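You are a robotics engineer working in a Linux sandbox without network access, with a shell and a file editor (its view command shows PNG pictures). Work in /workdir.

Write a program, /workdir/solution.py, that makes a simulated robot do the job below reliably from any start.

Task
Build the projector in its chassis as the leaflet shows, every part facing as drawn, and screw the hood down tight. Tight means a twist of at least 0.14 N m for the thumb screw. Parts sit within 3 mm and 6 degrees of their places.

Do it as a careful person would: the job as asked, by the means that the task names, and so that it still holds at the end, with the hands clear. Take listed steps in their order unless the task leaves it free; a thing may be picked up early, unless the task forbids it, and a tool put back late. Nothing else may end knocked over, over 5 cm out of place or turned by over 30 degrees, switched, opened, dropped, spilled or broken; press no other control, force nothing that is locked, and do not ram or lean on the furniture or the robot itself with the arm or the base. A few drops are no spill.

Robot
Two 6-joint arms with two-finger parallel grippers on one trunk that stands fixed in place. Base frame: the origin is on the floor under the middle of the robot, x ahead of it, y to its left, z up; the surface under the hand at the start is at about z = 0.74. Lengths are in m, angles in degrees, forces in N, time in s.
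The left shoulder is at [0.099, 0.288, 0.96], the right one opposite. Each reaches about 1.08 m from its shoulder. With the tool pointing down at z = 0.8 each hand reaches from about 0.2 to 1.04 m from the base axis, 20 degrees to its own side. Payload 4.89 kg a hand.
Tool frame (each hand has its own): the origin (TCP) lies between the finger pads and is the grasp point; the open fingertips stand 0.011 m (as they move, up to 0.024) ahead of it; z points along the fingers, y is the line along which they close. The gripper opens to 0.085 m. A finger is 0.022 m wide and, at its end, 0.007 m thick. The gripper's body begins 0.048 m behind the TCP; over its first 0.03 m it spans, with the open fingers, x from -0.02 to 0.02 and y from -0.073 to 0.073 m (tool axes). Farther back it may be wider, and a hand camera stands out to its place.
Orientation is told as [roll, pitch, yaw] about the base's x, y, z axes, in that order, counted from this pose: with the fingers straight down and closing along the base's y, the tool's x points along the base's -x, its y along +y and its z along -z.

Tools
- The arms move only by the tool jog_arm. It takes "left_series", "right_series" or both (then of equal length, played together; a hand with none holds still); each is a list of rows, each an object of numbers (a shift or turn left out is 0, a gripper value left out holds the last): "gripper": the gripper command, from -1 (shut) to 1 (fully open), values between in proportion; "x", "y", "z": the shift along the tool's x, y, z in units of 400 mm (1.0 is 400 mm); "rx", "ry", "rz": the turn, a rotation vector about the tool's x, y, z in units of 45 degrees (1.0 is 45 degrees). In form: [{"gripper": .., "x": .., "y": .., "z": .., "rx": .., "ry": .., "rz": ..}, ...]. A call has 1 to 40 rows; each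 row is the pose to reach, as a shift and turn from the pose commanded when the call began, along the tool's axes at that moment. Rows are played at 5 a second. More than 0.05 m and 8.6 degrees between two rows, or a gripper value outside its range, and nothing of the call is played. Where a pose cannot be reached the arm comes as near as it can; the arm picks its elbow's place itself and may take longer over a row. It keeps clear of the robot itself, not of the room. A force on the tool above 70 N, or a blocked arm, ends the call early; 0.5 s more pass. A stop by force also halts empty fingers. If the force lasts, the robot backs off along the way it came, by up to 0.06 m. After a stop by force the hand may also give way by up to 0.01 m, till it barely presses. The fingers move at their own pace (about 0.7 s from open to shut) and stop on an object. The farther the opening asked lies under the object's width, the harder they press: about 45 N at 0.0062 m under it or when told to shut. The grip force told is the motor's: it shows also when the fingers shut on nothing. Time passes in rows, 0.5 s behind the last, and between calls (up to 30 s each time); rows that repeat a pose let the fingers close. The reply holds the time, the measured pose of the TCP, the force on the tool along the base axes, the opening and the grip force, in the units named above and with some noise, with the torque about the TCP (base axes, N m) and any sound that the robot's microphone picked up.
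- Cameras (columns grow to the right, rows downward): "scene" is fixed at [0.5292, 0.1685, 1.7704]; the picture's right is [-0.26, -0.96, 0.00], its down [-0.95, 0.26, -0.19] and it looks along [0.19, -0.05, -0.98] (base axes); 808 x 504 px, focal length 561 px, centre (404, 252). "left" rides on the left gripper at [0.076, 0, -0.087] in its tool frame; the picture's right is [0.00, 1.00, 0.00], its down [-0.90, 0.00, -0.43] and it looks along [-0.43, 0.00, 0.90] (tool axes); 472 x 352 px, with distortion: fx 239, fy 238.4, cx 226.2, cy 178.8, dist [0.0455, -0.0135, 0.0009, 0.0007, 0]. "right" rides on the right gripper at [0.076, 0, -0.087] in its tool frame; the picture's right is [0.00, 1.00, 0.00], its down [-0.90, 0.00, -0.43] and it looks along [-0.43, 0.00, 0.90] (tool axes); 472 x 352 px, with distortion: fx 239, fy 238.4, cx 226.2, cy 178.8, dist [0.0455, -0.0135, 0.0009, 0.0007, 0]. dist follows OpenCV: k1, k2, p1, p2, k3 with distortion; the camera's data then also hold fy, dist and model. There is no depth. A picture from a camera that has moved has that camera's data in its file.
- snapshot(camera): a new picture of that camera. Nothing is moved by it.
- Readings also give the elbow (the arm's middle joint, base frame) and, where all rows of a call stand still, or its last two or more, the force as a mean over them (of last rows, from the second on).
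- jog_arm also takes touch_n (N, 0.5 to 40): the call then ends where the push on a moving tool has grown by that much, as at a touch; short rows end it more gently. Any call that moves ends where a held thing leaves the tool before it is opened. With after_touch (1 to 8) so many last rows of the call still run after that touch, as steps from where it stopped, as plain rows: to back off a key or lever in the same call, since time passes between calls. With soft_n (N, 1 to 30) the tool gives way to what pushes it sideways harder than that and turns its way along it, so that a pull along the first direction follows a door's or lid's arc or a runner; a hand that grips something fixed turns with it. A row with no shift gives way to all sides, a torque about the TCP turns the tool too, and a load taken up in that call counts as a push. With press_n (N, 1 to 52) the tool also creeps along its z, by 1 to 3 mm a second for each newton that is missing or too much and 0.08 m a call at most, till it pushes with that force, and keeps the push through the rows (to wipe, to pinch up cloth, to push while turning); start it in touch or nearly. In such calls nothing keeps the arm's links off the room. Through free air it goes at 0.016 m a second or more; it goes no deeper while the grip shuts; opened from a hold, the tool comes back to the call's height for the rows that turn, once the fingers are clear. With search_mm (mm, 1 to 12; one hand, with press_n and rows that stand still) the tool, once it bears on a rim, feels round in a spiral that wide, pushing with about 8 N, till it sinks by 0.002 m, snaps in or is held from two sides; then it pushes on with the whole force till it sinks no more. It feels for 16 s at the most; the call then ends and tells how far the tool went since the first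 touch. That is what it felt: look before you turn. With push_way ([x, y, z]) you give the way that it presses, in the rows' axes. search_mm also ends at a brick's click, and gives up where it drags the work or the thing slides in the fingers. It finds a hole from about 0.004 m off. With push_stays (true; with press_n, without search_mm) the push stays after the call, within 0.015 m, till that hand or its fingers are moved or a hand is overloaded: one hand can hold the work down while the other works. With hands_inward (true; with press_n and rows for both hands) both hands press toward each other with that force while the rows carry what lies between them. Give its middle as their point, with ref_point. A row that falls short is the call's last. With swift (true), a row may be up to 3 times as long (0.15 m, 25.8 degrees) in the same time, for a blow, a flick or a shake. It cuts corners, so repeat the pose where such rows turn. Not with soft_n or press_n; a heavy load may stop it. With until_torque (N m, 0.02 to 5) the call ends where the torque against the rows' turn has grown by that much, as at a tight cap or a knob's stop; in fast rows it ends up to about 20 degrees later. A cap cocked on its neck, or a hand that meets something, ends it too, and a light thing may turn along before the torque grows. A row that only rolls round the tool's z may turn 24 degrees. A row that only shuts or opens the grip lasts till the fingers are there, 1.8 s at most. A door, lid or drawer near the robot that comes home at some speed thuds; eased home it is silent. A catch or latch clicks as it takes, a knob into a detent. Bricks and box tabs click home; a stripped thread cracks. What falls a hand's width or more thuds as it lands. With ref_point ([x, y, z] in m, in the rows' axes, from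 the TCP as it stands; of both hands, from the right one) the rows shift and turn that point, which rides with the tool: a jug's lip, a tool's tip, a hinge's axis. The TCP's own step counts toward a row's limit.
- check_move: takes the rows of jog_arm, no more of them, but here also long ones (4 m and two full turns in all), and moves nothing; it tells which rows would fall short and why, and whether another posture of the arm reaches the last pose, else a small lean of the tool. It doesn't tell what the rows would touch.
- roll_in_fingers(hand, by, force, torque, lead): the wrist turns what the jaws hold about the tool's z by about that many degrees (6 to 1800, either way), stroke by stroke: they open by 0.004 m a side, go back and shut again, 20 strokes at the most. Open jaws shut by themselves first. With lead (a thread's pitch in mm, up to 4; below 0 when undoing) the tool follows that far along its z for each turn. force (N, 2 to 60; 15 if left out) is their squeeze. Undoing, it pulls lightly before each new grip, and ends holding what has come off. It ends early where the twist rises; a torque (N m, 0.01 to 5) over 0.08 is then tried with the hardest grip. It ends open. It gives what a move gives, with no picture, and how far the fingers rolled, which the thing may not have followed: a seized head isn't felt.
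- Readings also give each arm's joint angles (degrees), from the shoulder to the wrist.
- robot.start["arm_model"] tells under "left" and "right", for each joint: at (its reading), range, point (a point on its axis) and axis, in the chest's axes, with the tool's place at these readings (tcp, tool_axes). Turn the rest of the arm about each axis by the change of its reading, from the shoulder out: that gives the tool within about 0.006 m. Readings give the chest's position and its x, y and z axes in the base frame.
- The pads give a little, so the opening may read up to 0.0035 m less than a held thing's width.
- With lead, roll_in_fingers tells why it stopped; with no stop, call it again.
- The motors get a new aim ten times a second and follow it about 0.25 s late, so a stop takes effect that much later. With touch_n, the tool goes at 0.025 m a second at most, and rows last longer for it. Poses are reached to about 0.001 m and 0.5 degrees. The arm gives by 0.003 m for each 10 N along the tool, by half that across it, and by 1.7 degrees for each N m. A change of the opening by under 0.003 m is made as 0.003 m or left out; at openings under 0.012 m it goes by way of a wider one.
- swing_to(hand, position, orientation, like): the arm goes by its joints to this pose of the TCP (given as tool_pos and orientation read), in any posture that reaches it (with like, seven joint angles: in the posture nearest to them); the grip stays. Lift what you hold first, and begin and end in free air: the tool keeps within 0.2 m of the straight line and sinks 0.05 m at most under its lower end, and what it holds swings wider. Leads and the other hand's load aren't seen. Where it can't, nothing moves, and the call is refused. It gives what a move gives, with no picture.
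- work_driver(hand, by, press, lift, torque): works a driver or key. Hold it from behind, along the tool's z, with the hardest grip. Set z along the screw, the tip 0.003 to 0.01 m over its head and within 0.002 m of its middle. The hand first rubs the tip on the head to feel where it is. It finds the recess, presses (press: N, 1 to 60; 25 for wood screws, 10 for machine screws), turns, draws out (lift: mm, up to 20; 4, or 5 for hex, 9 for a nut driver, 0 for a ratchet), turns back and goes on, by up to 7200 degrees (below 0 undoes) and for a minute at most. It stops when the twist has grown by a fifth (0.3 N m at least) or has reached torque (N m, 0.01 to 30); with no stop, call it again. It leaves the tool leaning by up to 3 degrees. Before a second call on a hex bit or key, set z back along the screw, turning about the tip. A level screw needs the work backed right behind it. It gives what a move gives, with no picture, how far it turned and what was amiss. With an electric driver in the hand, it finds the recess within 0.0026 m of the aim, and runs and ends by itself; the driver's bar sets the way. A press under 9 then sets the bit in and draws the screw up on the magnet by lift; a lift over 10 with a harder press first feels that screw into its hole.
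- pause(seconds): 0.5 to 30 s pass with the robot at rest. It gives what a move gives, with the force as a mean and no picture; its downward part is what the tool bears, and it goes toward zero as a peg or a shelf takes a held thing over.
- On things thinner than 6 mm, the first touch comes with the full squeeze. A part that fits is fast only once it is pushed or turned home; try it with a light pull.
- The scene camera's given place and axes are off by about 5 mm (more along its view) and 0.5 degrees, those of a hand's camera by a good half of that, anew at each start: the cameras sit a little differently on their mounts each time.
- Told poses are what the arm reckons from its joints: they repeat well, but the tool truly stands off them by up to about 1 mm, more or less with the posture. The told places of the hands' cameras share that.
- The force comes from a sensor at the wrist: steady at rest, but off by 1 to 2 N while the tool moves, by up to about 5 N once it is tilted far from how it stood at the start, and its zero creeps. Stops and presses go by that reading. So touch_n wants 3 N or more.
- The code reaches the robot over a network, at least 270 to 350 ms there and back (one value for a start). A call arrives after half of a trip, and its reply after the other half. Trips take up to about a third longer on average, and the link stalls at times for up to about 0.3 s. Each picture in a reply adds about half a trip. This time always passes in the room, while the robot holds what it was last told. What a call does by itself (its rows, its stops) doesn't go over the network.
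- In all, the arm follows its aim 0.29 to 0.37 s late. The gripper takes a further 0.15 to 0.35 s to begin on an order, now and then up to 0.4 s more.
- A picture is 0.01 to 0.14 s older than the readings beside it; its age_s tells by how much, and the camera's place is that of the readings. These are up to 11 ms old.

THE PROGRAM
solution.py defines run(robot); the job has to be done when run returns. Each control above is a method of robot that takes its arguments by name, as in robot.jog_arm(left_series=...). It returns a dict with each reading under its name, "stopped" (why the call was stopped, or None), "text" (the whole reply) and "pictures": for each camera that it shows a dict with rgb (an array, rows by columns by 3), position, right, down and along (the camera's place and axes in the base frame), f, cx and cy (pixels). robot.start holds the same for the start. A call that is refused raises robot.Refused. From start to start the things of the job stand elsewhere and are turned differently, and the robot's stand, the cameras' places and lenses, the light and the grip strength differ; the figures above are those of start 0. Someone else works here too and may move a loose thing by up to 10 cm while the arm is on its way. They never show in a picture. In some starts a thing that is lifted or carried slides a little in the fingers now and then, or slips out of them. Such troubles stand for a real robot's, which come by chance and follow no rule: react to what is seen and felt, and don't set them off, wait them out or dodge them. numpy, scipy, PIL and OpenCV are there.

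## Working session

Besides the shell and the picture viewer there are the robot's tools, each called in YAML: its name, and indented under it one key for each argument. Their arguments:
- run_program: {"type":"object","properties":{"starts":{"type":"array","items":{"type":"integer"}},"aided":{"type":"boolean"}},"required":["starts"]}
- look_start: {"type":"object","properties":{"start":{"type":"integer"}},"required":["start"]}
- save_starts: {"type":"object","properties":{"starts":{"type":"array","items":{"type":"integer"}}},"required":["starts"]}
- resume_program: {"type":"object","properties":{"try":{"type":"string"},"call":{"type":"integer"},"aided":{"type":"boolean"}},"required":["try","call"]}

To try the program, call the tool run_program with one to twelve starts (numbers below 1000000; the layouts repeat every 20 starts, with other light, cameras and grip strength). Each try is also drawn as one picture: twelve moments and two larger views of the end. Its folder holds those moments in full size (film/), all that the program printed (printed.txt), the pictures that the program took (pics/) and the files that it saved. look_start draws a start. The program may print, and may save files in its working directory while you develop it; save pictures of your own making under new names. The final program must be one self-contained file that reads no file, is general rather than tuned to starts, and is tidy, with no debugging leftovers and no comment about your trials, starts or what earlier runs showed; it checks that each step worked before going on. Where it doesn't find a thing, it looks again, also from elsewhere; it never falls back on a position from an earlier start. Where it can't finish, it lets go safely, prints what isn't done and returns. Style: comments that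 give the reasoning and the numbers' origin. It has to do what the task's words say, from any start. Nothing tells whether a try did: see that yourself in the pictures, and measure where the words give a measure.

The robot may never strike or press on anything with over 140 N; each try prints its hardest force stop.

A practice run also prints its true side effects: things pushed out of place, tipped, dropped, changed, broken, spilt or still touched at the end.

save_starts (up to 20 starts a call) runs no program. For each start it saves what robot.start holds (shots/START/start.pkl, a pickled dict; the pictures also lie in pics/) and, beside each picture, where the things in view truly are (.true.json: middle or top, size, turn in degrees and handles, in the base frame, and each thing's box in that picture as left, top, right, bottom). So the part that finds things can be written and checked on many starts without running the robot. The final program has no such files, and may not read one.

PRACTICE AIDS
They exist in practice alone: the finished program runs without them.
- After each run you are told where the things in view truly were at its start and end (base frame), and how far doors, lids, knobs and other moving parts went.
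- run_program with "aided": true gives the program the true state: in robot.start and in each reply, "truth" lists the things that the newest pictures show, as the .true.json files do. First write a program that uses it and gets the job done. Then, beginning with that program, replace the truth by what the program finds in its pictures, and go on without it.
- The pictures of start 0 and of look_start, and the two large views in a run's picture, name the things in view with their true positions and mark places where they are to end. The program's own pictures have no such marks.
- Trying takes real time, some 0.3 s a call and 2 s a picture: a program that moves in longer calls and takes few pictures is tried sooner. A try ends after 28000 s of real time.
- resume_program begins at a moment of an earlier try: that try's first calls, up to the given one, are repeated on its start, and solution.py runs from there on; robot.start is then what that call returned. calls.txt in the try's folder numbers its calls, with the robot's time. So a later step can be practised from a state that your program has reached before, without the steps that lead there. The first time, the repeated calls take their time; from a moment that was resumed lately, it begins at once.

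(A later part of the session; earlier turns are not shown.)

View /workdir/dev/out/m.png

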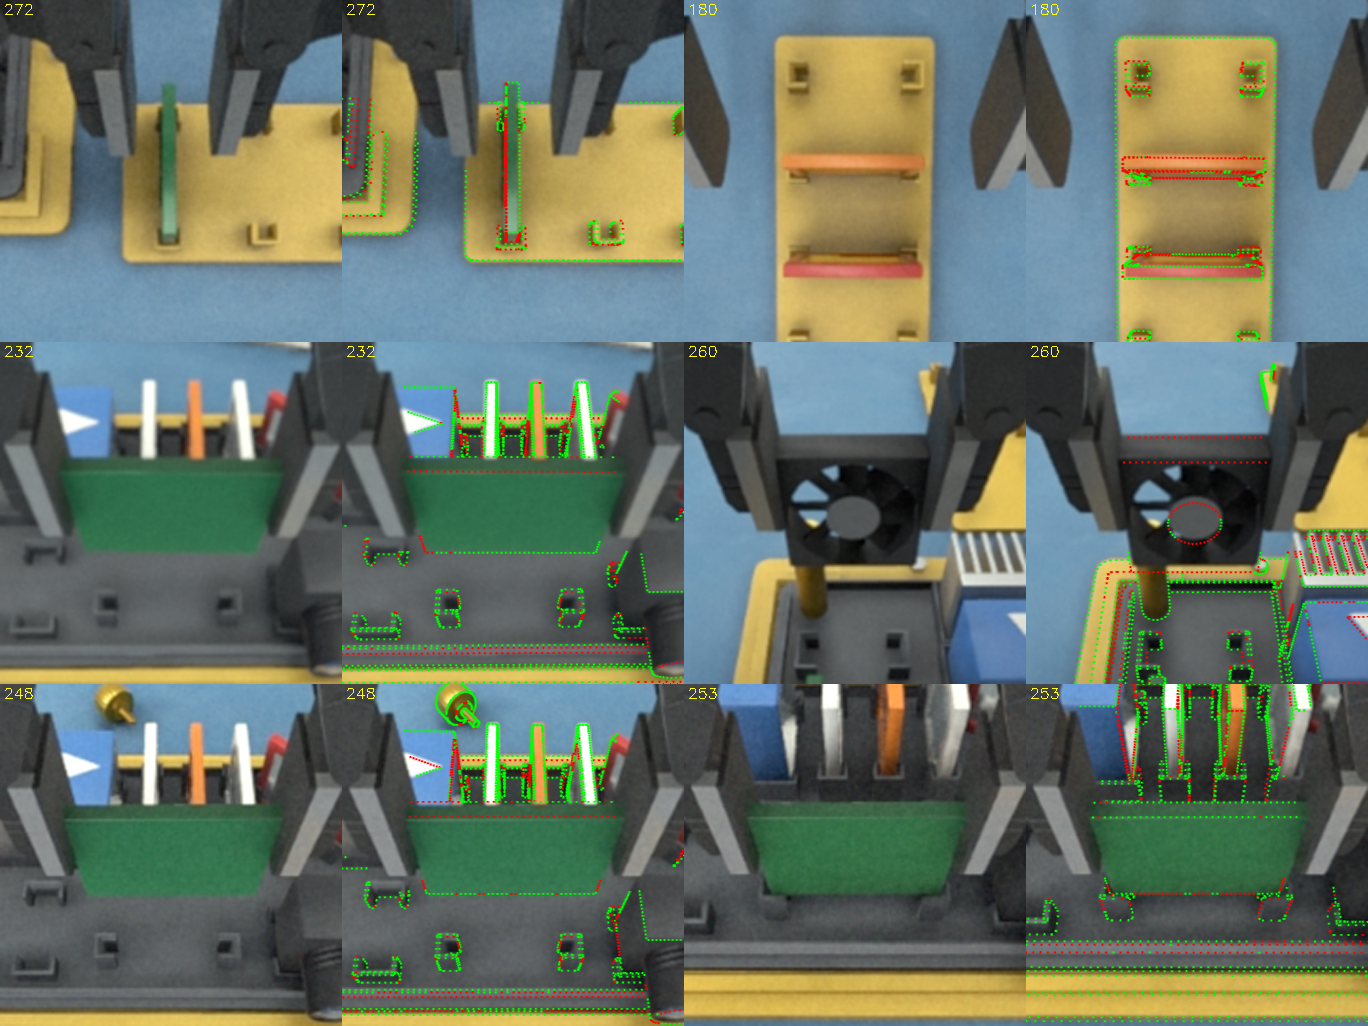

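```bash
cd /workdir; ls; ls dev dev/src; wc -l dev/src/*; cat dev/src/00_head.py dev/src/10_geometry.py dev/src/20_things.py
```

```text
dev
pics
runs
shots
solution.py
start0
dev:
ba.py
brief
build.py
cal1.py
cal4l.npy
chassis_fit.pkl
ed.py
harness.py
learn.py
learn2.py
lg
lib0.py
meas1.py
meas2.py
meas_core.py
mont.py
mounts19.npy
off.py
ortho.py
out
plan1.py
plan2.py
replay.py
sol.py
src
t1.py
t2.py
tc.py
zoom.py

dev/src:
00_head.py
10_geometry.py
20_things.py
30_vision.py
40_space.py
50_arm.py
60_scout.py
70_builder.py
   21 dev/src/00_head.py
  220 dev/src/10_geometry.py
  270 dev/src/20_things.py
  338 dev/src/30_vision.py
  269 dev/src/40_space.py
  190 dev/src/50_arm.py
  256 dev/src/60_scout.py
  229 dev/src/70_builder.py
 1793 total
"""Builds the projector of the leaflet in its chassis and screws the hood down.

The program knows what each thing looks like, as a few convex solids with their colours,
but not where it is. It finds the things with the hand cameras: first by colour, then to a
fraction of a millimetre by their edges. Each part is then brought to its seat by one loop:
look where it is, plan a grip that suits both that place and the seat, carry it, and look
again. The same loop serves when a part has been moved, has slipped out of the fingers, or
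has to be put down and taken anew because no single grip will do.

Lengths are in mm and angles in degrees, except in the calls to the robot.
"""
import itertools
from collections import namedtuple
from contextlib import suppress
from functools import cached_property, lru_cache, partial

import cv2
import numpy as np
from scipy.optimize import linear_sum_assignment
from scipy.spatial import ConvexHull, cKDTree
from scipy.spatial.transform import Rotation
X, Y, Z = np.eye(3)
LOT = np.random.default_rng(0)


# ---------------------------------------------------------------------------
# Poses (4 x 4 matrices) and shapes
# ---------------------------------------------------------------------------

def pose(at=(0, 0, 0), turn=(0, 0, 0)):
    """The pose with this origin and this rotation vector, or a stack of such poses."""
    at, turn = np.broadcast_arrays(at, turn)
    result = np.tile(np.eye(4), at.shape[:-1] + (1, 1))
    result[..., :3, :3] = Rotation.from_rotvec(np.array(turn, float), degrees=True).as_matrix()
    result[..., :3, 3] = at
    return result


def inverse(frame):
    return np.linalg.inv(frame)


def carry(frame, points):
    """Points given in a frame, in that frame's parent."""
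    return np.asarray(points) @ frame[:3, :3].T + frame[:3, 3]


def carry_each(frames, points):
    """The same for a stack of frames: one row of points for each."""
    return points @ frames[:, :3, :3].transpose(0, 2, 1) + frames[:, None, :3, 3]


def moved(frame, shift=(0, 0, 0), turn=(0, 0, 0)):
    """A pose shifted along, and turned in place about, its parent's axes."""
    result = pose(frame[..., :3, 3] + shift, turn)
    result[..., :3, :3] = result[..., :3, :3] @ frame[..., :3, :3]
    return result


def difference(start, end):
    """The shift and turn with which `moved` takes start to end."""
    turn = Rotation.from_matrix(end[:3, :3] @ start[:3, :3].T).as_rotvec(degrees=True)
    return end[:3, 3] - start[:3, 3], turn


def apart(start, end):
    """The distance and the angle between two poses."""
    return tuple(float(np.linalg.norm(v)) for v in difference(start, end))


def unit(vectors):
    return vectors / np.maximum(np.linalg.norm(vectors, axis=-1, keepdims=True), 1e-9)


def angle(a, b):
    return np.degrees(np.arccos(np.clip(np.sum(unit(a) * unit(b), axis=-1), -1, 1)))


def turn_onto(a, b):
    """The shortest rotation vector that takes direction a to direction b."""
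    axis = np.cross(a, b)
    if np.linalg.norm(axis) < 1e-9:
        axis = np.cross(a, np.eye(3)[np.argmin(np.abs(a))])
    return unit(axis) * angle(a, b)


class Solid:
    """The convex hull of some corners, in one paint."""

    def __init__(self, corners, paint):
        self.corners = np.asarray(corners, float)
        self.paint = paint

    def at(self, frame):
        return Solid(carry(frame, self.corners), self.paint)

    @cached_property
    def faces_and_edges(self):
        """Face planes, and edges as (corner, corner, face, face)."""
        hull = ConvexHull(self.corners)
        planes, face = np.unique(hull.equations.round(4) + 0.0, axis=0, return_inverse=True)
        edges = [(*np.delete(hull.simplices[i], k), face[i], face[j])
                 for i, row in enumerate(hull.neighbors) for k, j in enumerate(row)
                 if face[i] < face[j]]
        return planes, np.array(edges)


def span(size):
    """A pair is taken as it is, a number as a width about zero."""
    return (-size / 2, size / 2) if np.isscalar(size) else size


def prism(outline, heights, paint, axis=2):
    """An outline drawn out along an axis; it is given in the two axes that follow that one."""
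    return Solid(np.roll([(h, *p) for h in span(heights) for p in outline], axis, axis=1), paint)


def box(x, y, z, paint):
    return prism(list(itertools.product(span(x), span(y))), z, paint)


def rod(radius, heights, paint, centre=(0, 0), axis=2, sides=20):
    turns = np.arange(sides) * 2 * np.pi / sides
    return prism(np.c_[np.cos(turns), np.sin(turns)] * radius + centre, heights, paint, axis)


def slab(length, width, radius, heights, paint):
    """A box whose upright edges are rounded."""
    turns = np.radians([0, 22.5, 45, 67.5, 90])
    arc = np.c_[np.cos(turns), np.sin(turns)] * radius + (length / 2 - radius, width / 2 - radius)
    return prism(np.vstack([arc * s for s in itertools.product((1, -1), repeat=2)]), heights, paint)


def all_round(count):
    """Directions spread evenly over the sphere, along a spiral with the golden angle."""
    z = 1 - (2 * np.arange(count) + 1) / count
    turn = np.arange(count) * np.pi * (3 - 5 ** 0.5)
    return np.c_[np.sqrt(1 - z ** 2) * np.cos(turn), np.sqrt(1 - z ** 2) * np.sin(turn), z]


def rays_onto(eye, target, radius, count):
    """A square of rays, so many a side, that covers a ball round the target."""
    steps = np.linspace(-radius, radius, count)
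    grid = np.stack(np.meshgrid(steps, steps, [0]), axis=-1).reshape(-1, 3)
    return unit(carry(pose(target, turn_onto(Z, eye - target)), grid) - eye)


SIGHT_LINES = cKDTree(all_round(150))
ASPECT_POINTS = 96
Edges = namedtuple('Edges', 'points tangents normals crease')
Aspects = namedtuple('Aspects', 'points normals paints area')


class Shape:
    """A rigid body made of solids."""

    def __init__(self, solids, spacing=1.5):
        self.solids = solids
        self.spacing = spacing
        self.corners = np.vstack([s.corners for s in solids])
        self.radius = np.linalg.norm(self.corners, axis=1).max()
        self.middles = np.array([s.corners.mean(axis=0) for s in solids])
        self.radii = np.array([np.linalg.norm(s.corners - m, axis=1).max()
                               for s, m in zip(solids, self.middles)])

    @cached_property
    def edges(self):
        """Points along all edges, each with its edge's direction and its two faces' normals."""
        rows = []
        for solid in self.solids:
            planes, edges = solid.faces_and_edges
            for i, j, left, right in edges:
                a, b = solid.corners[[i, j]]
                count = max(1, round(np.linalg.norm(b - a) / self.spacing))
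                rows += [(a + (b - a) * (k + 0.5) / count, b - a, planes[left, :3], planes[right, :3])
                         for k in range(count)]
        rows = np.array(rows)
        # The facets of a round surface meet at under 35 degrees; they only show as its outline.
        return Edges(rows[:, 0], unit(rows[:, 1]), rows[:, 2:], angle(rows[:, 2], rows[:, 3]) > 35)

    @cached_property
    def skin(self):
        """Points all over the surface, at most two spacings apart."""
        step = 2 * self.spacing
        points = []
        for solid in self.solids:
            axes = [np.linspace(low, high, int(np.ceil((high - low) / step)) + 1)
                    for low, high in zip(solid.corners.min(axis=0), solid.corners.max(axis=0))]
            grid = np.stack(np.meshgrid(*axes), axis=-1).reshape(-1, 3)
            planes = solid.faces_and_edges[0]
            heights = grid @ planes[:, :3].T + planes[:, 3]
            face, height = heights.argmax(axis=1), heights.max(axis=1)
            near = (height > -0.7 * step) & (height < 0.3 * step)
            points.append((grid - height[:, None] * planes[face, :3])[near])
        return np.vstack(points)

    @cached_property
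    def aspects(self):
        """From each of SIGHT_LINES: evenly spread points of what shows, and its area."""
        rows, count = [], 40
        for line in SIGHT_LINES.data:
            eye = 20 * self.radius * line
            rays = rays_onto(eye, np.zeros(3), self.radius, count)
            hits = cast(eye, rays, [(self, pose())])
            found = np.flatnonzero(hits.body == 0)
            some = LOT.permutation(found[np.linspace(0, len(found) - 1, ASPECT_POINTS).astype(int)])
            rows.append((eye + rays[some] * hits.distance[some, None], hits.normal[some],
                         hits.paint[some], len(found) * (2 * self.radius / (count - 1)) ** 2))
        return Aspects(*map(np.array, zip(*rows)))


Hits = namedtuple('Hits', 'distance body paint normal')


def cast(eye, rays, bodies):
    """What unit rays from one point hit first among (shape, pose) pairs."""
    count = len(rays)
    hits = Hits(np.full(count, np.inf), np.full(count, -1), np.zeros(count, int), np.tile(Z, (count, 1)))
    for number, (shape, frame) in enumerate(bodies):
        start = carry(inverse(frame), eye)
        near = np.flatnonzero(start @ start - (rays @ (frame[:3, 3] - eye)) ** 2 < shape.radius ** 2)
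        if not len(near):
            continue
        local = rays[near] @ frame[:3, :3]
        for solid, middle, radius in zip(shape.solids, shape.middles - start, shape.radii):
            some = np.flatnonzero((local @ middle) ** 2 > middle @ middle - radius ** 2)
            if not len(some):
                continue
            planes = solid.faces_and_edges[0]
            slope = planes[:, :3] @ local[some].T + 1e-12
            reach = -(planes[:, :3] @ start + planes[:, 3])[:, None] / slope
            entries = np.where(slope < 0, reach, -np.inf)
            entry = entries.max(axis=0)
            hit = ((entry > 0) & (entry < np.where(slope > 0, reach, np.inf).min(axis=0))
                   & (entry < hits.distance[near[some]]))
            index = near[some[hit]]
            hits.distance[index] = entry[hit]
            hits.body[index] = number
            hits.paint[index] = PAINT_NUMBER[solid.paint]
            hits.normal[index] = planes[entries[:, hit].argmax(axis=0), :3] @ frame[:3, :3].T
    return hits
# ---------------------------------------------------------------------------
# What the things look like
# ---------------------------------------------------------------------------

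# Colours are those of pictures scaled so that the table has its colour below. Each paint has two
# tints: for faces that look up, and for upright ones, which get less light. A tint is the usual
# RGB and the scatter of its `looks`. A mirror may show anything, so its paint counts as unknown.
PAINTS = {
    'unknown': ((100, 100, 100, 1.00, 0.50, 0.50), (100, 100, 100, 1.00, 0.50, 0.50)),
    'table': ((90, 130, 160, 0.18, 0.04, 0.02), (90, 130, 160, 0.18, 0.04, 0.02)),
    'gripper': ((50, 50, 50, 0.50, 0.06, 0.02), (43, 44, 42, 0.50, 0.06, 0.02)),
    'yellow': ((194, 160, 70, 0.16, 0.10, 0.04), (128, 106, 47, 0.26, 0.25, 0.08)),
    'bin': ((170, 140, 50, 0.35, 0.15, 0.05), (150, 120, 40, 0.35, 0.15, 0.05)),
    'chassis': ((75, 78, 78, 0.22, 0.04, 0.02), (42, 44, 44, 0.35, 0.04, 0.02)),
    'brass': ((160, 132, 50, 0.32, 0.25, 0.09), (85, 66, 22, 0.36, 0.28, 0.10)),
    'steel': ((188, 192, 185, 0.27, 0.07, 0.02), (78, 90, 98, 0.33, 0.17, 0.03)),
    'between fins': ((60, 63, 62, 0.60, 0.12, 0.03), (50, 54, 55, 0.65, 0.12, 0.03)),
    'dark': ((32, 35, 37, 0.50, 0.10, 0.03), (32, 35, 37, 0.50, 0.10, 0.03)),
    'white': ((235, 238, 225, 0.18, 0.04, 0.02), (140, 145, 139, 0.32, 0.07, 0.02)),
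    'print': ((200, 200, 184, 0.30, 0.04, 0.02), (200, 200, 184, 0.30, 0.04, 0.02)),
    'black': ((66, 69, 69, 0.23, 0.04, 0.02), (31, 34, 37, 0.23, 0.11, 0.02)),
    'grey': ((97, 101, 102, 0.25, 0.04, 0.02), (67, 70, 69, 0.27, 0.06, 0.02)),
    'blue': ((84, 130, 191, 0.18, 0.06, 0.02), (42, 74, 118, 0.24, 0.11, 0.02)),
    'orange': ((215, 126, 63, 0.16, 0.14, 0.05), (114, 62, 25, 0.29, 0.21, 0.08)),
    'red': ((179, 75, 65, 0.16, 0.12, 0.07), (100, 38, 26, 0.24, 0.18, 0.11)),
    'green': ((62, 118, 76, 0.16, 0.09, 0.07), (40, 67, 37, 0.22, 0.20, 0.08)),
    'ribbed': ((170, 170, 160, 0.25, 0.08, 0.03), (92, 95, 87, 0.30, 0.10, 0.03)),
    'screen': ((60, 48, 25, 0.35, 0.20, 0.09), (33, 26, 15, 0.28, 0.30, 0.08)),
    'led': ((230, 200, 60, 0.20, 0.20, 0.07), (140, 122, 40, 0.30, 0.35, 0.12)),
}
PAINT_NUMBER = {name: number for number, name in enumerate(PAINTS)}
UNKNOWN = PAINT_NUMBER['unknown']
TINT_COLOURS, TINT_SCATTER = np.hsplit(np.vstack(list(PAINTS.values())).astype('f4'), 2)

# All sizes below were measured in close pictures and agree with the gripper's readings.
# Edges are a little rounded, which makes a block look this much smaller than it is.
ROUNDING = 0.5
FLOOR = 10          # the chassis floor over the table, as it lies in its jig
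POSTS = ((85, 52), (-85, -52))
RACK_FLOOR, RACK_SLOTS = 4.7, (-80, -40, 0, 40, 80)
HOOD_HEIGHT = 51
PITCH, THREAD_LENGTH = 0.8, 5       # M5; a screw drops into its post till this much is left to turn
HEAD_WIDTH = 22
SCREW_HOME = HOOD_HEIGHT / 2 + 9    # the middle of a tight screw's head over that of the hood

# The seats in the chassis: place, turn, the part's foot and the height of the guides round it.
# The light goes along +x from the lamp to the mirror, and from there along -y through the lens.
SEATS = {
    'lamp': ((-76, 28), 0, (28, 44), 10),
    'funnel': ((-39, 28), 0, (32, 46), 10),
    'first fresnel lens': ((-6, 28), 0, (5, 52), 16),
    'second fresnel lens': ((36, 28), 0, (5, 52), 16),
    'picture panel': ((15, 28), 0, (5, 52), 16),
    'mirror': ((68, 28), 45, (5, 52), 16),
    'lens unit': ((68, -40), 0, (32, 28), 8),
    'board': ((2, -46), 90, (5, 56), 16),
    'fan': ((-56, -34), 0, (12, 40), 10),
}


def block(size, paint):
    return box(*(np.array(size) - ROUNDING), paint)


def guides(frame, foot, height, play, paint):
    """The two U-shaped guides, with chamfered mouths, that hold the ends of a part."""
    wall, arm, chamfer = 2.5, 5.6, (1.2, 2.5)
    x, y = np.array(foot) / 2 + play

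    def section(inner, side):
        return np.array([(inner, 0), (inner + wall, 0), (inner + wall, height),
                         (inner + chamfer[0], height), (inner, height - chamfer[1])]) * (side, 1)

    solids = []
    for end in (1, -1):
        solids.append(prism(section(y, end), 2 * (x + wall), paint, axis=0))
        solids += [prism(section(x, side)[:, ::-1], (end * (y - play - arm), end * (y + wall)), paint, axis=1)
                   for side in (1, -1)]
    return [solid.at(frame) for solid in solids]


def framed(paint, *pane):
    """A plate of 5 x 52 x 44: a pane in a frame of 5 mm bars."""
    return [*pane, *(box(4.7, 51.7, (17 * s, 21.85 * s), paint) for s in (1, -1)),
            *(box(4.7, (21 * s, 25.85 * s), 43.7, paint) for s in (1, -1))]


def turns_about(axis, count):
    return pose(turn=np.outer(np.arange(count) * 360 / count, axis))


HALF_TURNS = pose(turn=[0 * Z, 180 * Z, 180 * X, 180 * Y])
QUARTER_TURNS = pose(turn=Rotation.create_group('O').as_rotvec(degrees=True))
ALL_SIDES = (Z, -Z, X, -X, Y, -Y)

# A way to grip: between the two faces of a box (centre, size) that lie across one axis.
Clamp = namedtuple('Clamp', 'axis size centre cost', defaults=((0, 0, 0), 0))


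class Kind:
    """A sort of thing.

    `alike` are the turns that leave it looking the same, `sides` the directions in it that can
    point up while it rests on the table; the first one does when it stands as it should, and
    the first `steady` of them are fit to put it down on.
    """

    def __init__(self, solids, alike=HALF_TURNS[:1], sides=(Z,), clamps=(), spacing=1.5, steady=6):
        self.shape = Shape(solids, spacing)
        self.alike = alike
        self.sides, self.steady = np.array(sides), steady
        self.clamps = clamps

    def resting(self, side):
        """Its pose on a table at z = 0 with that side up."""
        return pose(-Z * (self.shape.corners @ side).min(), turn_onto(side, Z))


def block_kind(solids, size, costs, alike=HALF_TURNS[:1]):
    """A part that can lie on any side and be gripped across any axis."""
    return Kind(solids, alike, ALL_SIDES, [Clamp(axis, size, cost=cost) for axis, cost in enumerate(costs)])


# The jig is known by the dark chassis in it, for which a patch stands in till that has been found.
JIG = Kind([slab(244, 168, 8, (0, 6), 'yellow'), box(196, 130, (6, 9), 'chassis'),
            *(box(219, (71 * s, 76.5 * s), (6, 10), 'yellow') for s in (1, -1)),
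            *(box((104 * s, 109.5 * s), (39.5 * t, 76.5 * t), (6, 10), 'yellow')
              for s in (1, -1) for t in (1, -1)),
            *(rod(4, (6, 9), 'steel', (115 * s, 0)) for s in (1, -1))],
           HALF_TURNS[:2], spacing=3)
CHASSIS = Kind([slab(204, 138, 7.6, (6, FLOOR), 'chassis'),
                *(box(180, (62.5 * s, 63.7 * s), (FLOOR, 17), 'chassis') for s in (1, -1)),
                *(box((95.4 * s, 96.6 * s), 112, (FLOOR, 17), 'chassis') for s in (1, -1)),
                *(rod(6.5, (FLOOR, 58), 'brass', post) for post in POSTS),
                *(rod(3.8, (57, 58.02), 'dark', post) for post in POSTS),
                *(guide for place, turn, foot, height in SEATS.values()
                  for guide in guides(pose((*place, FLOOR), turn * Z), foot, height, 0.5, 'chassis'))],
               spacing=2.5)
RACK = Kind([slab(200, 72, 4, (0, RACK_FLOOR), 'yellow'),
             *(guide for x in RACK_SLOTS
               for guide in guides(pose((x, 0, RACK_FLOOR)), (5, 56 if x == 80 else 52), 12.2, 0.8, 'yellow'))],
            spacing=2.5)
# The rack as it is first met, with plates in it that have yet to be told apart.
FULL_RACK = Kind(RACK.shape.solids + [box((x - 2.5, x + 2.5), 52, (RACK_FLOOR, 48), 'unknown') for x in RACK_SLOTS],
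                 HALF_TURNS[:2], spacing=2.5)
STAND = Kind([slab(80, 32, 4, (0, 3), 'yellow'),
              *(rod(7, (3, 19), 'yellow', (x, 0)) for x in (25, -25)),
              *(rod(3, (18, 19.02), 'dark', (x, 0)) for x in (25, -25))], HALF_TURNS[:2])
LEAFLET = Kind([prism([(-96, 0), (96, 0), (48, 264)], 420, 'print', axis=0)], spacing=6)
BIN = Kind([prism([(0, -70), (0, 70), (65, 70), (65, -40), (33, -70)], 95, 'bin', axis=1)], spacing=4)

# The parts have their origin in the middle and their axes as they stand in an unturned seat.
LAMP = block_kind([box((8, 13.7), 43.6, 42, 'steel'), box((-12.5, 8), 42, 39, 'dark'),
                   *(box((-14, 8), (y - 1, y + 1), 42, 'steel') for y in range(-21, 22, 6)),
                   box((13, 14), 18, (-7.8, 10.2), 'white'), rod(6.2, (13, 14.2), 'led', (0, 1.2), axis=0)],
                  (28, 44, 42), (0.3, 0, 0.3))
FUNNEL = block_kind([block((32, 46, 43), 'blue'),
                     prism([(-9, 9), (-9, -9), (11.2, 0)], (21, 21.5), 'white'),
                     box((15, 15.8), 42, (-18, 18.3), 'white'), box((-15, -15.8), 15, (-7.2, 8.7), 'white')],
                    (32, 46, 43), (0.6, 0, 0.1))
# Plates are best taken by their edges: that spares the pane and shows it to the hand's camera.
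PLATE = (5, 52, 44), (0.5, 0, 0.1)
FRESNEL = block_kind(framed('white', box(3, 48, 40, 'ribbed')), *PLATE, HALF_TURNS)
PANEL = block_kind(framed('orange', box(3, 48, 40, 'screen')), *PLATE, HALF_TURNS)
MIRROR = block_kind(framed('red', box((0, 1.5), 48, 40, 'red'), box((-1.5, 0), 48, 40, 'unknown')),
                    *PLATE, HALF_TURNS[[0, 2]])
CHIPS = (((-16, -2), (-4, 10.5)), ((5, 15), (4, 10.5)), ((6, 14), (-9, -0.5)), ((-18, -2), (-14, -9.5)))
BOARD = block_kind([box(4.7, 55.7, 39.7, 'green'), *(box((2, 2.6), y, z, 'black') for y, z in CHIPS)],
                   (5, 56, 40), (0.5, 0, 0.1))
LENS = Kind([block((31.8, 28, 41), 'black'), rod(11.7, (-13, -38), 'black', (1.5, 0), axis=1),
             rod(11, (13, 13.8), 'dark', (1.5, 0), axis=1)],
            sides=(Z, -Z, X, -X, -Y),
            clamps=[Clamp(0, (32, 28, 41)), Clamp(2, (32, 28, 41), cost=0.1),
                    Clamp(1, (22, 52, 22), (0, -12, 1.5), 0.4)])
FAN = block_kind([block((12, 40, 40), 'black'), rod(18, 11.6, 'dark', axis=0), rod(7.5, 12, 'grey', axis=0)],
                 (12, 40, 40), (0.5, 0, 0),
                 np.vstack([turns_about(X, 4) @ half for half in HALF_TURNS[:2]]))
HOOD = Kind([slab(203.3, 137.4, 7.1, 50.8, 'white'), box(78, 14.4, (25, 43.2), 'grey'),
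             *(rod(2.9, (25, 25.42), 'dark', post) for post in POSTS),
             box((54.3, 81.5), (-68, -68.72), (-25.4, 11), 'dark'),
             *(box((x - 0.9, x + 1.4), (-68, -68.72), (-12.5, 12.7), 'dark') for x in range(-78, -35, 6))],
            clamps=[Clamp(1, (80, 16, 18), (0, 0, 34.5))], spacing=2.5)
# A screw's origin is the middle of its head. It may lie on its rim, or on its rim and its tip.
SCREW = Kind([rod(10.7, 11.6, 'brass'), rod(5.8, (-9, -5), 'brass'), rod(2.1, (-22, -9), 'brass')],
             turns_about(Z, 24), (X, -Z, unit(np.array([1.8, 0, 1]))),
             [Clamp(1, (2, HEAD_WIDTH, 12)), Clamp(2, (4, 4, 28), (0, 0, -8))], spacing=1, steady=1)


# How much reason there is to look for a thing again.
UNDISTURBED, MAYBE_MOVED, ASTRAY = range(3)


class Thing:
    def __init__(self, name, kind, holder=None, seat=None):
        self.name, self.kind, self.shape = name, kind, kind.shape
        self.holder, self.seat = holder, seat   # what it belongs in, and its pose there
        self.pose = None        # where it was last known to be, in the base frame
        self.state = UNDISTURBED
        self.tumbled = False    # whether it has fallen, and no picture has shown since which side is up
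        self.seated = False
        self.alarms = 0         # how often a picture has missed it in its place
        self.mishaps = 0        # what is added to the cost of grips that have failed on it


# ---------------------------------------------------------------------------
# What the robot looks like
# ---------------------------------------------------------------------------

WIDE_OPEN = 85
PAD_WIDTH, PAD_LENGTH = 22, 37.5
CAMERA_AT = np.array([76, 0, -87])


def fingertip(gap):
    """How far the fingertips stand ahead of the TCP; they swing on links of 57.5 mm."""
    return np.sqrt(57.5 ** 2 - (gap / 2 - 5.6) ** 2) - 33


@lru_cache(None)
def gripper(gap, gape=0):
    """The fingers and the rest of the hand, with the room that they take in opening by `gape` a side."""
    inner, outer, tip = gap / 2, gap / 2 + gape, fingertip(gap)
    root = tip - PAD_LENGTH
    knuckle = np.array([(inner + 1, root), (outer + 14, root), (outer + 28, root - 5.5), (outer + 31, root - 10.5),
                        (61, -65), (66, -92), (35, -95), (7, -85)])
    fingers, body = [], []
    for s in (1, -1):
        fingers += [box(PAD_WIDTH, (s * inner, s * (outer + 7.5)), (root, tip), 'gripper'),
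                    box(14, (s * (outer + 7.5), s * (outer + 13.5)), (root, tip - 6), 'gripper')]
        body.append(prism(knuckle * (s, 1), 36, 'gripper', axis=0))
    body += [prism([(21, -48), (-21, -48), (40, -100), (-40, -100)], 30, 'gripper', axis=0),
             rod(38, (-125, -100), 'gripper', sides=12), box((-56, -28), 40, (-120, -82), 'gripper')]
    camera = [box((60, 96), 26, (-116, -80), 'gripper'), box((30, 60), 26, (-125, -100), 'gripper')]
    return Hand(Shape(fingers, 2), Shape(body + camera, 6), Shape(fingers + body))


Hand = namedtuple('Hand', 'fingers body in_view')
Posture = namedtuple('Posture', 'stretch roll possible links')
FULL_STRETCH = 817      # upper arm and forearm, from the arm model
LINK_RADIUS = 58


def shoulder_of(side):
    return np.array([60, 420 * side, 960])


def posture(side, tools):
    """How the left (side 1) or right (-1) arm stands for a stack of tool poses.

    The lengths are those of the arm model: the wrist lies 242 behind the TCP, 100 from the
    joint before it, and 134 beside the plane of the upper arm and forearm.
    """
    shoulder = shoulder_of(side)
    along = tools[:, :3, 2]
    wrist = tools[:, :3, 3] - 242 * along - shoulder
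    radius = np.maximum(np.hypot(wrist[:, 0], wrist[:, 1]), 135)
    heading = np.arctan2(wrist[:, 1], wrist[:, 0]) + side * np.arcsin(134 / radius)
    across = np.c_[-np.sin(heading), np.cos(heading), 0 * heading]
    link = unit(np.cross(along, across))
    joint = wrist - 100 * link
    forearm = joint + 134 * side * across
    stretch = np.linalg.norm(forearm, axis=1)
    roll = side * np.degrees(np.arctan2(-np.sum(link * tools[:, :3, 1], axis=1),
                                        -np.sum(link * tools[:, :3, 0], axis=1)))
    # The last joint ends at 175 degrees; an arm drawn in too far would meet itself or the trunk.
    possible = ((stretch < FULL_STRETCH - 3) & (np.abs(roll) < 171)
                & (np.hypot(forearm[:, 0], forearm[:, 1]) > 215) & (wrist[:, 0] > 220))
    links = np.stack([wrist + 90 * along, wrist + 45 * along, wrist, joint, (joint + forearm) / 2,
                      *(forearm * share for share in (1, 0.88, 0.76))], axis=1)
    return Posture(stretch, roll, possible, links + shoulder)
```

```bash
cd /workdir; cat dev/src/30_vision.py
```

```text
# ---------------------------------------------------------------------------
# Finding a known shape in pictures
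# ---------------------------------------------------------------------------

def looks(colours):
    """Brightness and two hues as logarithms; the 15 keeps the grain of dark pixels in bounds."""
    mix = np.array([[1 / 3, 0.7, -0.4], [1 / 3, 0, 0.8], [1 / 3, -0.7, -0.4]], 'f4')
    return np.log(np.asarray(colours, 'f4') + 15) @ mix


TINT_LOOKS = looks(TINT_COLOURS)
TINT_PEAK = -np.log(TINT_SCATTER).sum(axis=1)


def tint_of(paint, upness):
    return 2 * paint + (upness < 0.5)


def likelihood(seen, tint):
    """The log density of these looks on that tint, with wide tails for shadows and glints."""
    off = (seen - TINT_LOOKS[tint]) / TINT_SCATTER[tint]
    return TINT_PEAK[tint] - 4 * np.log1p(np.einsum('...i,...i', off, off) / 5)


def vote(seen, tint, without):
    """From -1 to 1: how much better a pixel is explained by a thing's tint than without the thing.

    Either way it could show something that isn't known yet; hence the lower bounds. A pixel within
    about two scatters of the tint never counts against it, however well it suits the background.
    """
    with_thing = likelihood(seen, tint)
    strangeness = np.clip((TINT_PEAK[tint] - with_thing - 2.5) / 2.5, 0, 1)
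    return np.clip((np.maximum(with_thing, 0) - np.maximum(without, 1)) / 3, -strangeness, 1)


class View:
    """A picture of a hand's camera, freed of distortion, colour cast and exposure."""

    def __init__(self, picture, arm):
        self.arm, self.tool, self.hand = arm, arm.pose, gripper(round(arm.gap)).in_view
        axes = Rotation.from_matrix(np.c_[picture['right'], picture['down'], picture['along']])
        self.told = pose(1000 * np.array(picture['position']) + arm.zero, axes.as_rotvec(degrees=True))
        # The told centre counts from the corner of the first pixel, OpenCV from its middle.
        self.focal, self.centre = picture['f'], np.array([picture['cx'], picture['cy']]) - 0.5
        self.size = np.array(picture['rgb'].shape[1::-1])
        lens, ideal = (np.array([[self.focal, 0, self.centre[0]], [0, fy, self.centre[1]], [0, 0, 1]])
                       for fy in (picture.get('fy', self.focal), self.focal))
        maps = cv2.initUndistortRectifyMap(lens, np.array(picture.get('dist', np.zeros(5))), None, ideal,
                                           tuple(self.size), cv2.CV_32FC1)
        rgb = cv2.remap(picture['rgb'], *maps, cv2.INTER_LANCZOS4, borderMode=cv2.BORDER_REPLICATE)
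        bluish = np.linalg.norm((looks(rgb) - TINT_LOOKS[2 * PAINT_NUMBER['table']])[..., 1:], axis=2) < 0.12
        if bluish.mean() > 0.05:
            arm.gain = TINT_COLOURS[2 * PAINT_NUMBER['table']] / np.median(rgb[bluish], axis=0)
        self.rgb = cv2.GaussianBlur((rgb * arm.gain).astype('f4'), (0, 0), 0.5)
        self.looks = looks(self.rgb)

    @property
    def pose(self):
        return self.told @ self.arm.mount

    @property
    def eye(self):
        return self.pose[:3, 3]

    def project(self, points):
        local = carry(inverse(self.pose), points)
        return local[..., :2] / np.maximum(local[..., 2:], 1) * self.focal + self.centre

    def rays(self, pixels):
        return unit(np.c_[(pixels - self.centre) / self.focal, np.ones(len(pixels))]) @ self.pose[:3, :3].T

    def cast(self, pixels, bodies):
        return cast(self.eye, self.rays(pixels), bodies + [(self.hand, self.tool)])

    def at(self, layer, pixels):
        """A picture-sized array's values at these pixels, or at the border nearest to them."""
        column, row = np.moveaxis(np.clip(pixels + 0.5, 0, self.size - 1).astype(int), -1, 0)
        return layer[row, column]

    def grid(self):
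        """The middles of the picture's blocks of 2 x 2 pixels."""
        return np.stack(np.meshgrid(*(np.arange(0.5, n, 2) for n in self.size)), axis=-1).reshape(-1, 2)

    def spread(self, values):
        """Values for `grid` as a picture-sized array."""
        return values.reshape(-1, (self.size[0] + 1) // 2).repeat(2, axis=0).repeat(2, axis=1)

    @cached_property
    def clear(self):
        """How far each pixel sees before the hand, with a margin, is in the way; 0 at the border."""
        clear = cv2.erode(self.spread(self.cast(self.grid(), []).distance).astype('f4'), np.ones((9, 9)))
        clear[:6] = clear[-6:] = clear[:, :10] = clear[:, -12:] = 0
        return clear

    def correct(self):
        """Brings a view from before its arm's calibration up to date."""
        self.told, self.tool = moved(self.told, self.arm.zero), moved(self.tool, self.arm.zero)
        vars(self).pop('clear', None)

    def table_points(self, level):
        """Places at that level where the picture shows a patch of bare table."""
        bare = likelihood(self.looks, 2 * PAINT_NUMBER['table']) > 4
        rows, columns = np.nonzero(cv2.morphologyEx(bare.astype('u1'), cv2.MORPH_OPEN, np.ones((15, 15))))
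        rays = self.rays(np.c_[columns, rows][::7])
        rays = rays[rays[:, 2] < -0.6]
        return self.eye + rays * (level - self.eye[2]) / rays[:, 2:]


class Outline:
    """The edges of a shape that a view should show, with the step of colour across each."""

    def __init__(self, view, shape, frame, others):
        self.view, self.shape = view, shape
        edges = shape.edges
        points = carry(frame, edges.points)
        distance = np.linalg.norm(view.eye - points, axis=1)
        facing = np.einsum('nkj,nj->nk', edges.normals @ frame[:3, :3].T, view.eye - points) > 0
        self.index = np.flatnonzero(np.where(edges.crease, facing.any(axis=1), facing.sum(axis=1) == 1)
                                    & (view.at(view.clear, view.project(points)) > distance))
        _, pixels, across, _ = self.drawn(frame)
        hits = view.cast(np.vstack([pixels, pixels + 0.6 * across, pixels - 0.6 * across]),
                         [(shape, frame)] + others)
        up = np.clip(hits.normal[:, 2:], 0, 1)
        colours = up * TINT_COLOURS[2 * hits.paint] + (1 - up) * TINT_COLOURS[2 * hits.paint + 1]
        on, ahead, behind = np.split(hits.distance, 3)
        _, colour_ahead, colour_behind = np.split(colours, 3)
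        # Whatever lies beyond an edge is a little in its shade.
        step = (colour_ahead * np.where(ahead > behind + 3, 0.8, 1)[:, None]
                - colour_behind * np.where(behind > ahead + 3, 0.8, 1)[:, None])
        known = (hits.paint != UNKNOWN).reshape(3, -1).all(axis=0)
        shows = known & (on > distance[self.index] - 0.3) & (np.linalg.norm(step, axis=1) > 15)
        self.index, self.step = self.index[shows], step[shows]

    def drawn(self, frame):
        """The edge points, their pixels, the direction across the edge there, and its length in pixels."""
        edges = self.shape.edges
        points = carry(frame, edges.points[self.index])
        pixels = self.view.project(points)
        along = self.view.project(points + 0.1 * edges.tangents[self.index] @ frame[:3, :3].T) - pixels
        return (points, pixels, unit(along)[:, ::-1] * (1, -1),
                10 * self.shape.spacing * np.linalg.norm(along, axis=1))

    def find(self, pixels, across, reach):
        """How many pixels off the expected step really lies, and how plain it is (0 to 1)."""
        offsets = np.arange(-reach - 1, reach + 1.1, 0.5)
        line = pixels[:, None] + offsets[:, None] * across[:, None]
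        beside = across[:, None, ::-1] * (1, -1)
        profile = np.mean([cv2.remap(self.view.rgb, (line + k * beside).astype('f4'), None, cv2.INTER_CUBIC)
                           for k in (-1, 0, 1)], axis=0)
        slope = np.einsum('nsc,nc->ns', profile[:, 2:] - profile[:, :-2], unit(self.step))
        before, here, after, offsets = slope[:, :-2], slope[:, 1:-1], slope[:, 2:], offsets[2:-2]
        # Grain alone gives slopes of up to 3 levels a pixel.
        merit = np.where((here >= before) & (here > after) & (here > 3),
                         np.sqrt(np.abs(here)) * np.exp(-(offsets / reach) ** 2), 0)
        best = np.arange(len(merit)), merit.argmax(axis=1)
        before, here, after = before[best], here[best], after[best]
        # A parabola through three samples gives the fraction of a pixel.
        offset = offsets[best[1]] + 0.25 * (before - after) / np.minimum(before - 2 * here + after, -1e-6)
        found = merit[best] > 0
        return np.where(found, offset, reach), np.where(found, np.clip(here / 20, 0, 1), 0)


FROM_AFAR, FROM_NEAR = (8, 4, 2), (3, 1.5)


def fit(shape, guess, views, others, doubt, reaches=FROM_NEAR, mount_of=None):
    """The pose near a guess at which the shape's edges lie on those of the pictures.

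    `doubt` is how far the guess may be off in x, y, z and in the turns about them. Edges are
    sought within each of `reaches` (pixels) in turn. With `mount_of`, the way that arm's camera
    sits on its hand is corrected along with the pose.
    """
    frame = guess
    stiffness = np.r_[doubt, np.full(6, 3 if mount_of else 1e-6)] ** -2.0
    for reach in reaches:
        outlines = [o for o in (Outline(view, shape, frame, others) for view in views) if len(o.index)]
        for _ in range(3):
            normal = np.diag(stiffness)
            pull = -stiffness * np.concatenate([*difference(guess, frame), np.zeros(6)])
            for outline in outlines:
                camera = outline.view.pose
                points, pixels, across, length = outline.drawn(frame)
                offset, plain = outline.find(pixels, across, reach)
                local = carry(inverse(camera), points)
                in_camera = (np.c_[across, -np.sum(across * local[:, :2], axis=1) / local[:, 2]]
                             * outline.view.focal / local[:, 2:])
                in_base = in_camera @ camera[:3, :3].T
                slopes = np.c_[in_base, np.radians(np.cross(points - frame[:3, 3], in_base)),
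                               -in_camera, -np.radians(np.cross(local, in_camera))]
                # Neighbouring pixels err together: eight of them count as one measurement.
                weight = plain * length / 8 / (1 + (3 * offset / reach) ** 2)
                normal += slopes.T @ (slopes * weight[:, None])
                pull += slopes.T @ (weight * offset)
            step = np.linalg.solve(normal, pull)
            frame = moved(frame, step[:3], step[3:6])
            if mount_of:
                mount_of.mount = mount_of.mount @ pose(step[6:9], step[9:])
    return frame


Support = namedtuple('Support', 'area votes against')


def colour_support(view, shape, frame, others):
    """The area of a shape that a view should show, the mean vote there, and the share of votes against."""
    corners = np.clip(view.project(carry(frame, shape.corners)), 0, view.size - 1)
    low, high = corners.min(axis=0), corners.max(axis=0)
    pixels = np.stack(np.meshgrid(*np.linspace(low, high, 50).T), axis=-1).reshape(-1, 2)
    own = cast(view.eye, view.rays(pixels), [(shape, frame)])
    covered = (own.distance < view.at(view.clear, pixels)) & (own.paint != UNKNOWN)
    pixels, own = pixels[covered], Hits(*(column[covered] for column in own))
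    rest = view.cast(pixels, others)
    shows = own.distance < rest.distance + 2
    if not shows.any():
        return Support(0, 0, 0)
    seen = view.at(view.looks, pixels)
    votes = vote(seen, tint_of(own.paint, own.normal[:, 2]),
                 likelihood(seen, tint_of(rest.paint, rest.normal[:, 2])))[shows]
    depth = own.distance[shows] * (view.rays(pixels[shows]) @ view.pose[:3, 2])
    return Support(np.prod((high - low) / 49) * np.sum((depth / view.focal) ** 2), votes.mean(), np.mean(votes < -0.5))


def edge_support(view, shape, frame, others):
    """The length of a shape's edges that a view should show, and the share of it that does."""
    outline = Outline(view, shape, frame, others)
    if not len(outline.index):
        return 0, 0
    _, pixels, across, length = outline.drawn(frame)
    offset, _ = outline.find(pixels, across, 3)
    # Faint edges may get lost in a blurred picture, so they weigh less.
    weight = length * np.minimum(np.linalg.norm(outline.step, axis=1) / 60, 1)
    millimetres = np.linalg.norm(view.eye - frame[:3, 3]) / view.focal
    return weight.sum() * millimetres, np.average(1 / (1 + (offset / 1.2) ** 4), weights=weight + 1e-9)


CLEAR_LEAD = 150    # in a sighting's score: about what the lamp's diode or a board's chip adds to it


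class Sighting:
    """How well some views bear out that a shape has a certain pose."""

    def __init__(self, shape, frame, views, others):
        self.pose = frame
        area, votes, length, share = np.array([(*colour_support(view, shape, frame, others)[:2],
                                                *edge_support(view, shape, frame, others)) for view in views]).T
        # An edge counts like a strip of colour 4 mm wide, for or against.
        self.score = area @ votes + 4 * length @ (2 * share - 1)
        self.votes, self.share = area @ votes / max(area.sum(), 1), length @ share / max(length.sum(), 1)
        self.worst = share[length >= 0.4 * length.max()].min()
        self.likely = self.votes > 0.1 and self.share > 0.35
        self.sure = self.votes > 0 and self.share > 0.65 and self.worst > 0.45


class Search:
    """Rough poses of a thing by colour alone: many are drawn by lot, the best climb to their peaks."""

    def __init__(self, kind, views, others, level):
        self.kind, self.views, self.level = kind, views, level
        self.backdrops = []
        for view in views:
            hits = view.cast(view.grid(), others)
            explained = likelihood(view.looks, view.spread(tint_of(hits.paint, hits.normal[:, 2])))
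            # Beyond the table any colour may turn up, so nothing there counts as a sign.
            free = view.spread(np.where(hits.paint == UNKNOWN, 0, hits.distance + 3))
            self.backdrops.append((explained, np.minimum(free, view.clear)))

    def scores(self, frames, points=ASPECT_POINTS, least=-1):
        """The sum of the votes over the area that the thing would cover, none counted under `least`."""
        aspects = self.kind.shape.aspects
        total = np.zeros(len(frames))
        for view, (explained, free) in zip(self.views, self.backdrops):
            towards = np.einsum('ni,nij->nj', unit(view.eye - frames[:, :3, 3]), frames[:, :3, :3])
            aspect = SIGHT_LINES.query(towards)[1]
            places = carry_each(frames, aspects.points[aspect, :points])
            pixels = view.project(places)
            upness = np.einsum('npj,nj->np', aspects.normals[aspect, :points], frames[:, 2, :3])
            paints = aspects.paints[aspect, :points]
            shows = np.linalg.norm(places - view.eye, axis=2) < view.at(free, pixels)
            votes = np.maximum(vote(view.at(view.looks, pixels), tint_of(paints, upness), view.at(explained, pixels)), least)
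            total += aspects.area[aspect] * np.mean(votes * shows * (paints != UNKNOWN), axis=1)
        return total

    def draw(self, places, upright):
        """A pose over each place: resting on the table or, unless upright, maybe on something or askew."""
        count = len(places)
        rests = np.array([self.kind.resting(side) for side in self.kind.sides[:1 if upright else None]])
        frames = (pose(np.c_[places[:, :2], np.full(count, self.level)], np.outer(LOT.uniform(0, 360, count), Z))
                  @ LOT.choice(rests, count))
        if upright:
            return frames
        raised = LOT.random((count, 1)) < 0.5
        return self.above_table(moved(frames, raised * LOT.uniform(0, 60, (count, 1)) * Z,
                                      raised * LOT.normal(0, 15, (count, 3))))

    def above_table(self, frames):
        lowest = (frames[:, 2, :3] @ self.kind.shape.corners.T).min(axis=1)
        frames[:, 2, 3] = np.maximum(frames[:, 2, 3], self.level - lowest)
        return frames

    def best(self, low, high, upright, count, spacing=None):
        """The likeliest poses between two corners on the table; with a spacing, one to a place."""
        radius = self.kind.shape.radius
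        places = LOT.uniform(low, high, (int(np.clip(20 * np.prod(high - low) / radius ** 2, 2000, 20000)), 2))
        # A pose drawn by lot fits only in part, so at first its misses count little against it.
        frames = self.draw(places, upright)
        frames = frames[np.argsort(-self.scores(frames, 16, -0.15))]
        near = np.array([frame[:2, 3] for frame in unlike(self.kind, frames[:300], 6, 0.7 * radius, 180)])
        frames = self.draw(near.repeat(400, axis=0) + LOT.normal(0, radius / 5, (400 * len(near), 2)), upright)
        ranks = np.argsort(-self.scores(frames, 32, -0.6).reshape(len(near), -1), axis=1)
        frames = frames[(ranks[:, :12] + 400 * np.arange(len(near))[:, None]).ravel()]
        freedom = np.array([[1, 1, 0], [0, 0, 1]]) if upright else np.ones((2, 3))
        for size in np.geomspace(0.25, 0.04, 8 if upright else 14):
            steps = LOT.normal(0, size, (len(frames), 8, 2, 3)) * freedom * [[0.5 * radius], [45]]
            steps[:, 0] = 0
            steps = steps.reshape(-1, 2, 3)
            brood = self.above_table(moved(frames.repeat(8, axis=0), steps[:, 0], steps[:, 1]))
            scores = self.scores(brood).reshape(-1, 8)
            frames = brood[8 * np.arange(len(frames)) + scores.argmax(axis=1)]
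        scores = scores.max(axis=1)
        order = np.argsort(-scores)
        frames = frames[order[scores[order] > max(0, 0.3 * scores.max())]]
        return unlike(self.kind, frames, count, *((spacing, 180) if spacing else (radius / 6, 20)))


def turn_between(kind, one, other):
    """The angle between two poses of a thing, as far as it can be told."""
    cosines = (np.einsum('ij,nij->n', other[:3, :3], one[:3, :3] @ kind.alike[:, :3, :3]) - 1) / 2
    return np.degrees(np.arccos(np.clip(cosines.max(), -1, 1)))


def unlike(kind, frames, count, distance, turn):
    """The first so many poses that differ from each other by at least that distance or turn."""
    kept = []
    for frame in frames:
        if len(kept) < count and all(np.linalg.norm(frame[:3, 3] - other[:3, 3]) > distance
                                     or turn_between(kind, frame, other) > turn for other in kept):
            kept.append(frame)
    return kept
```

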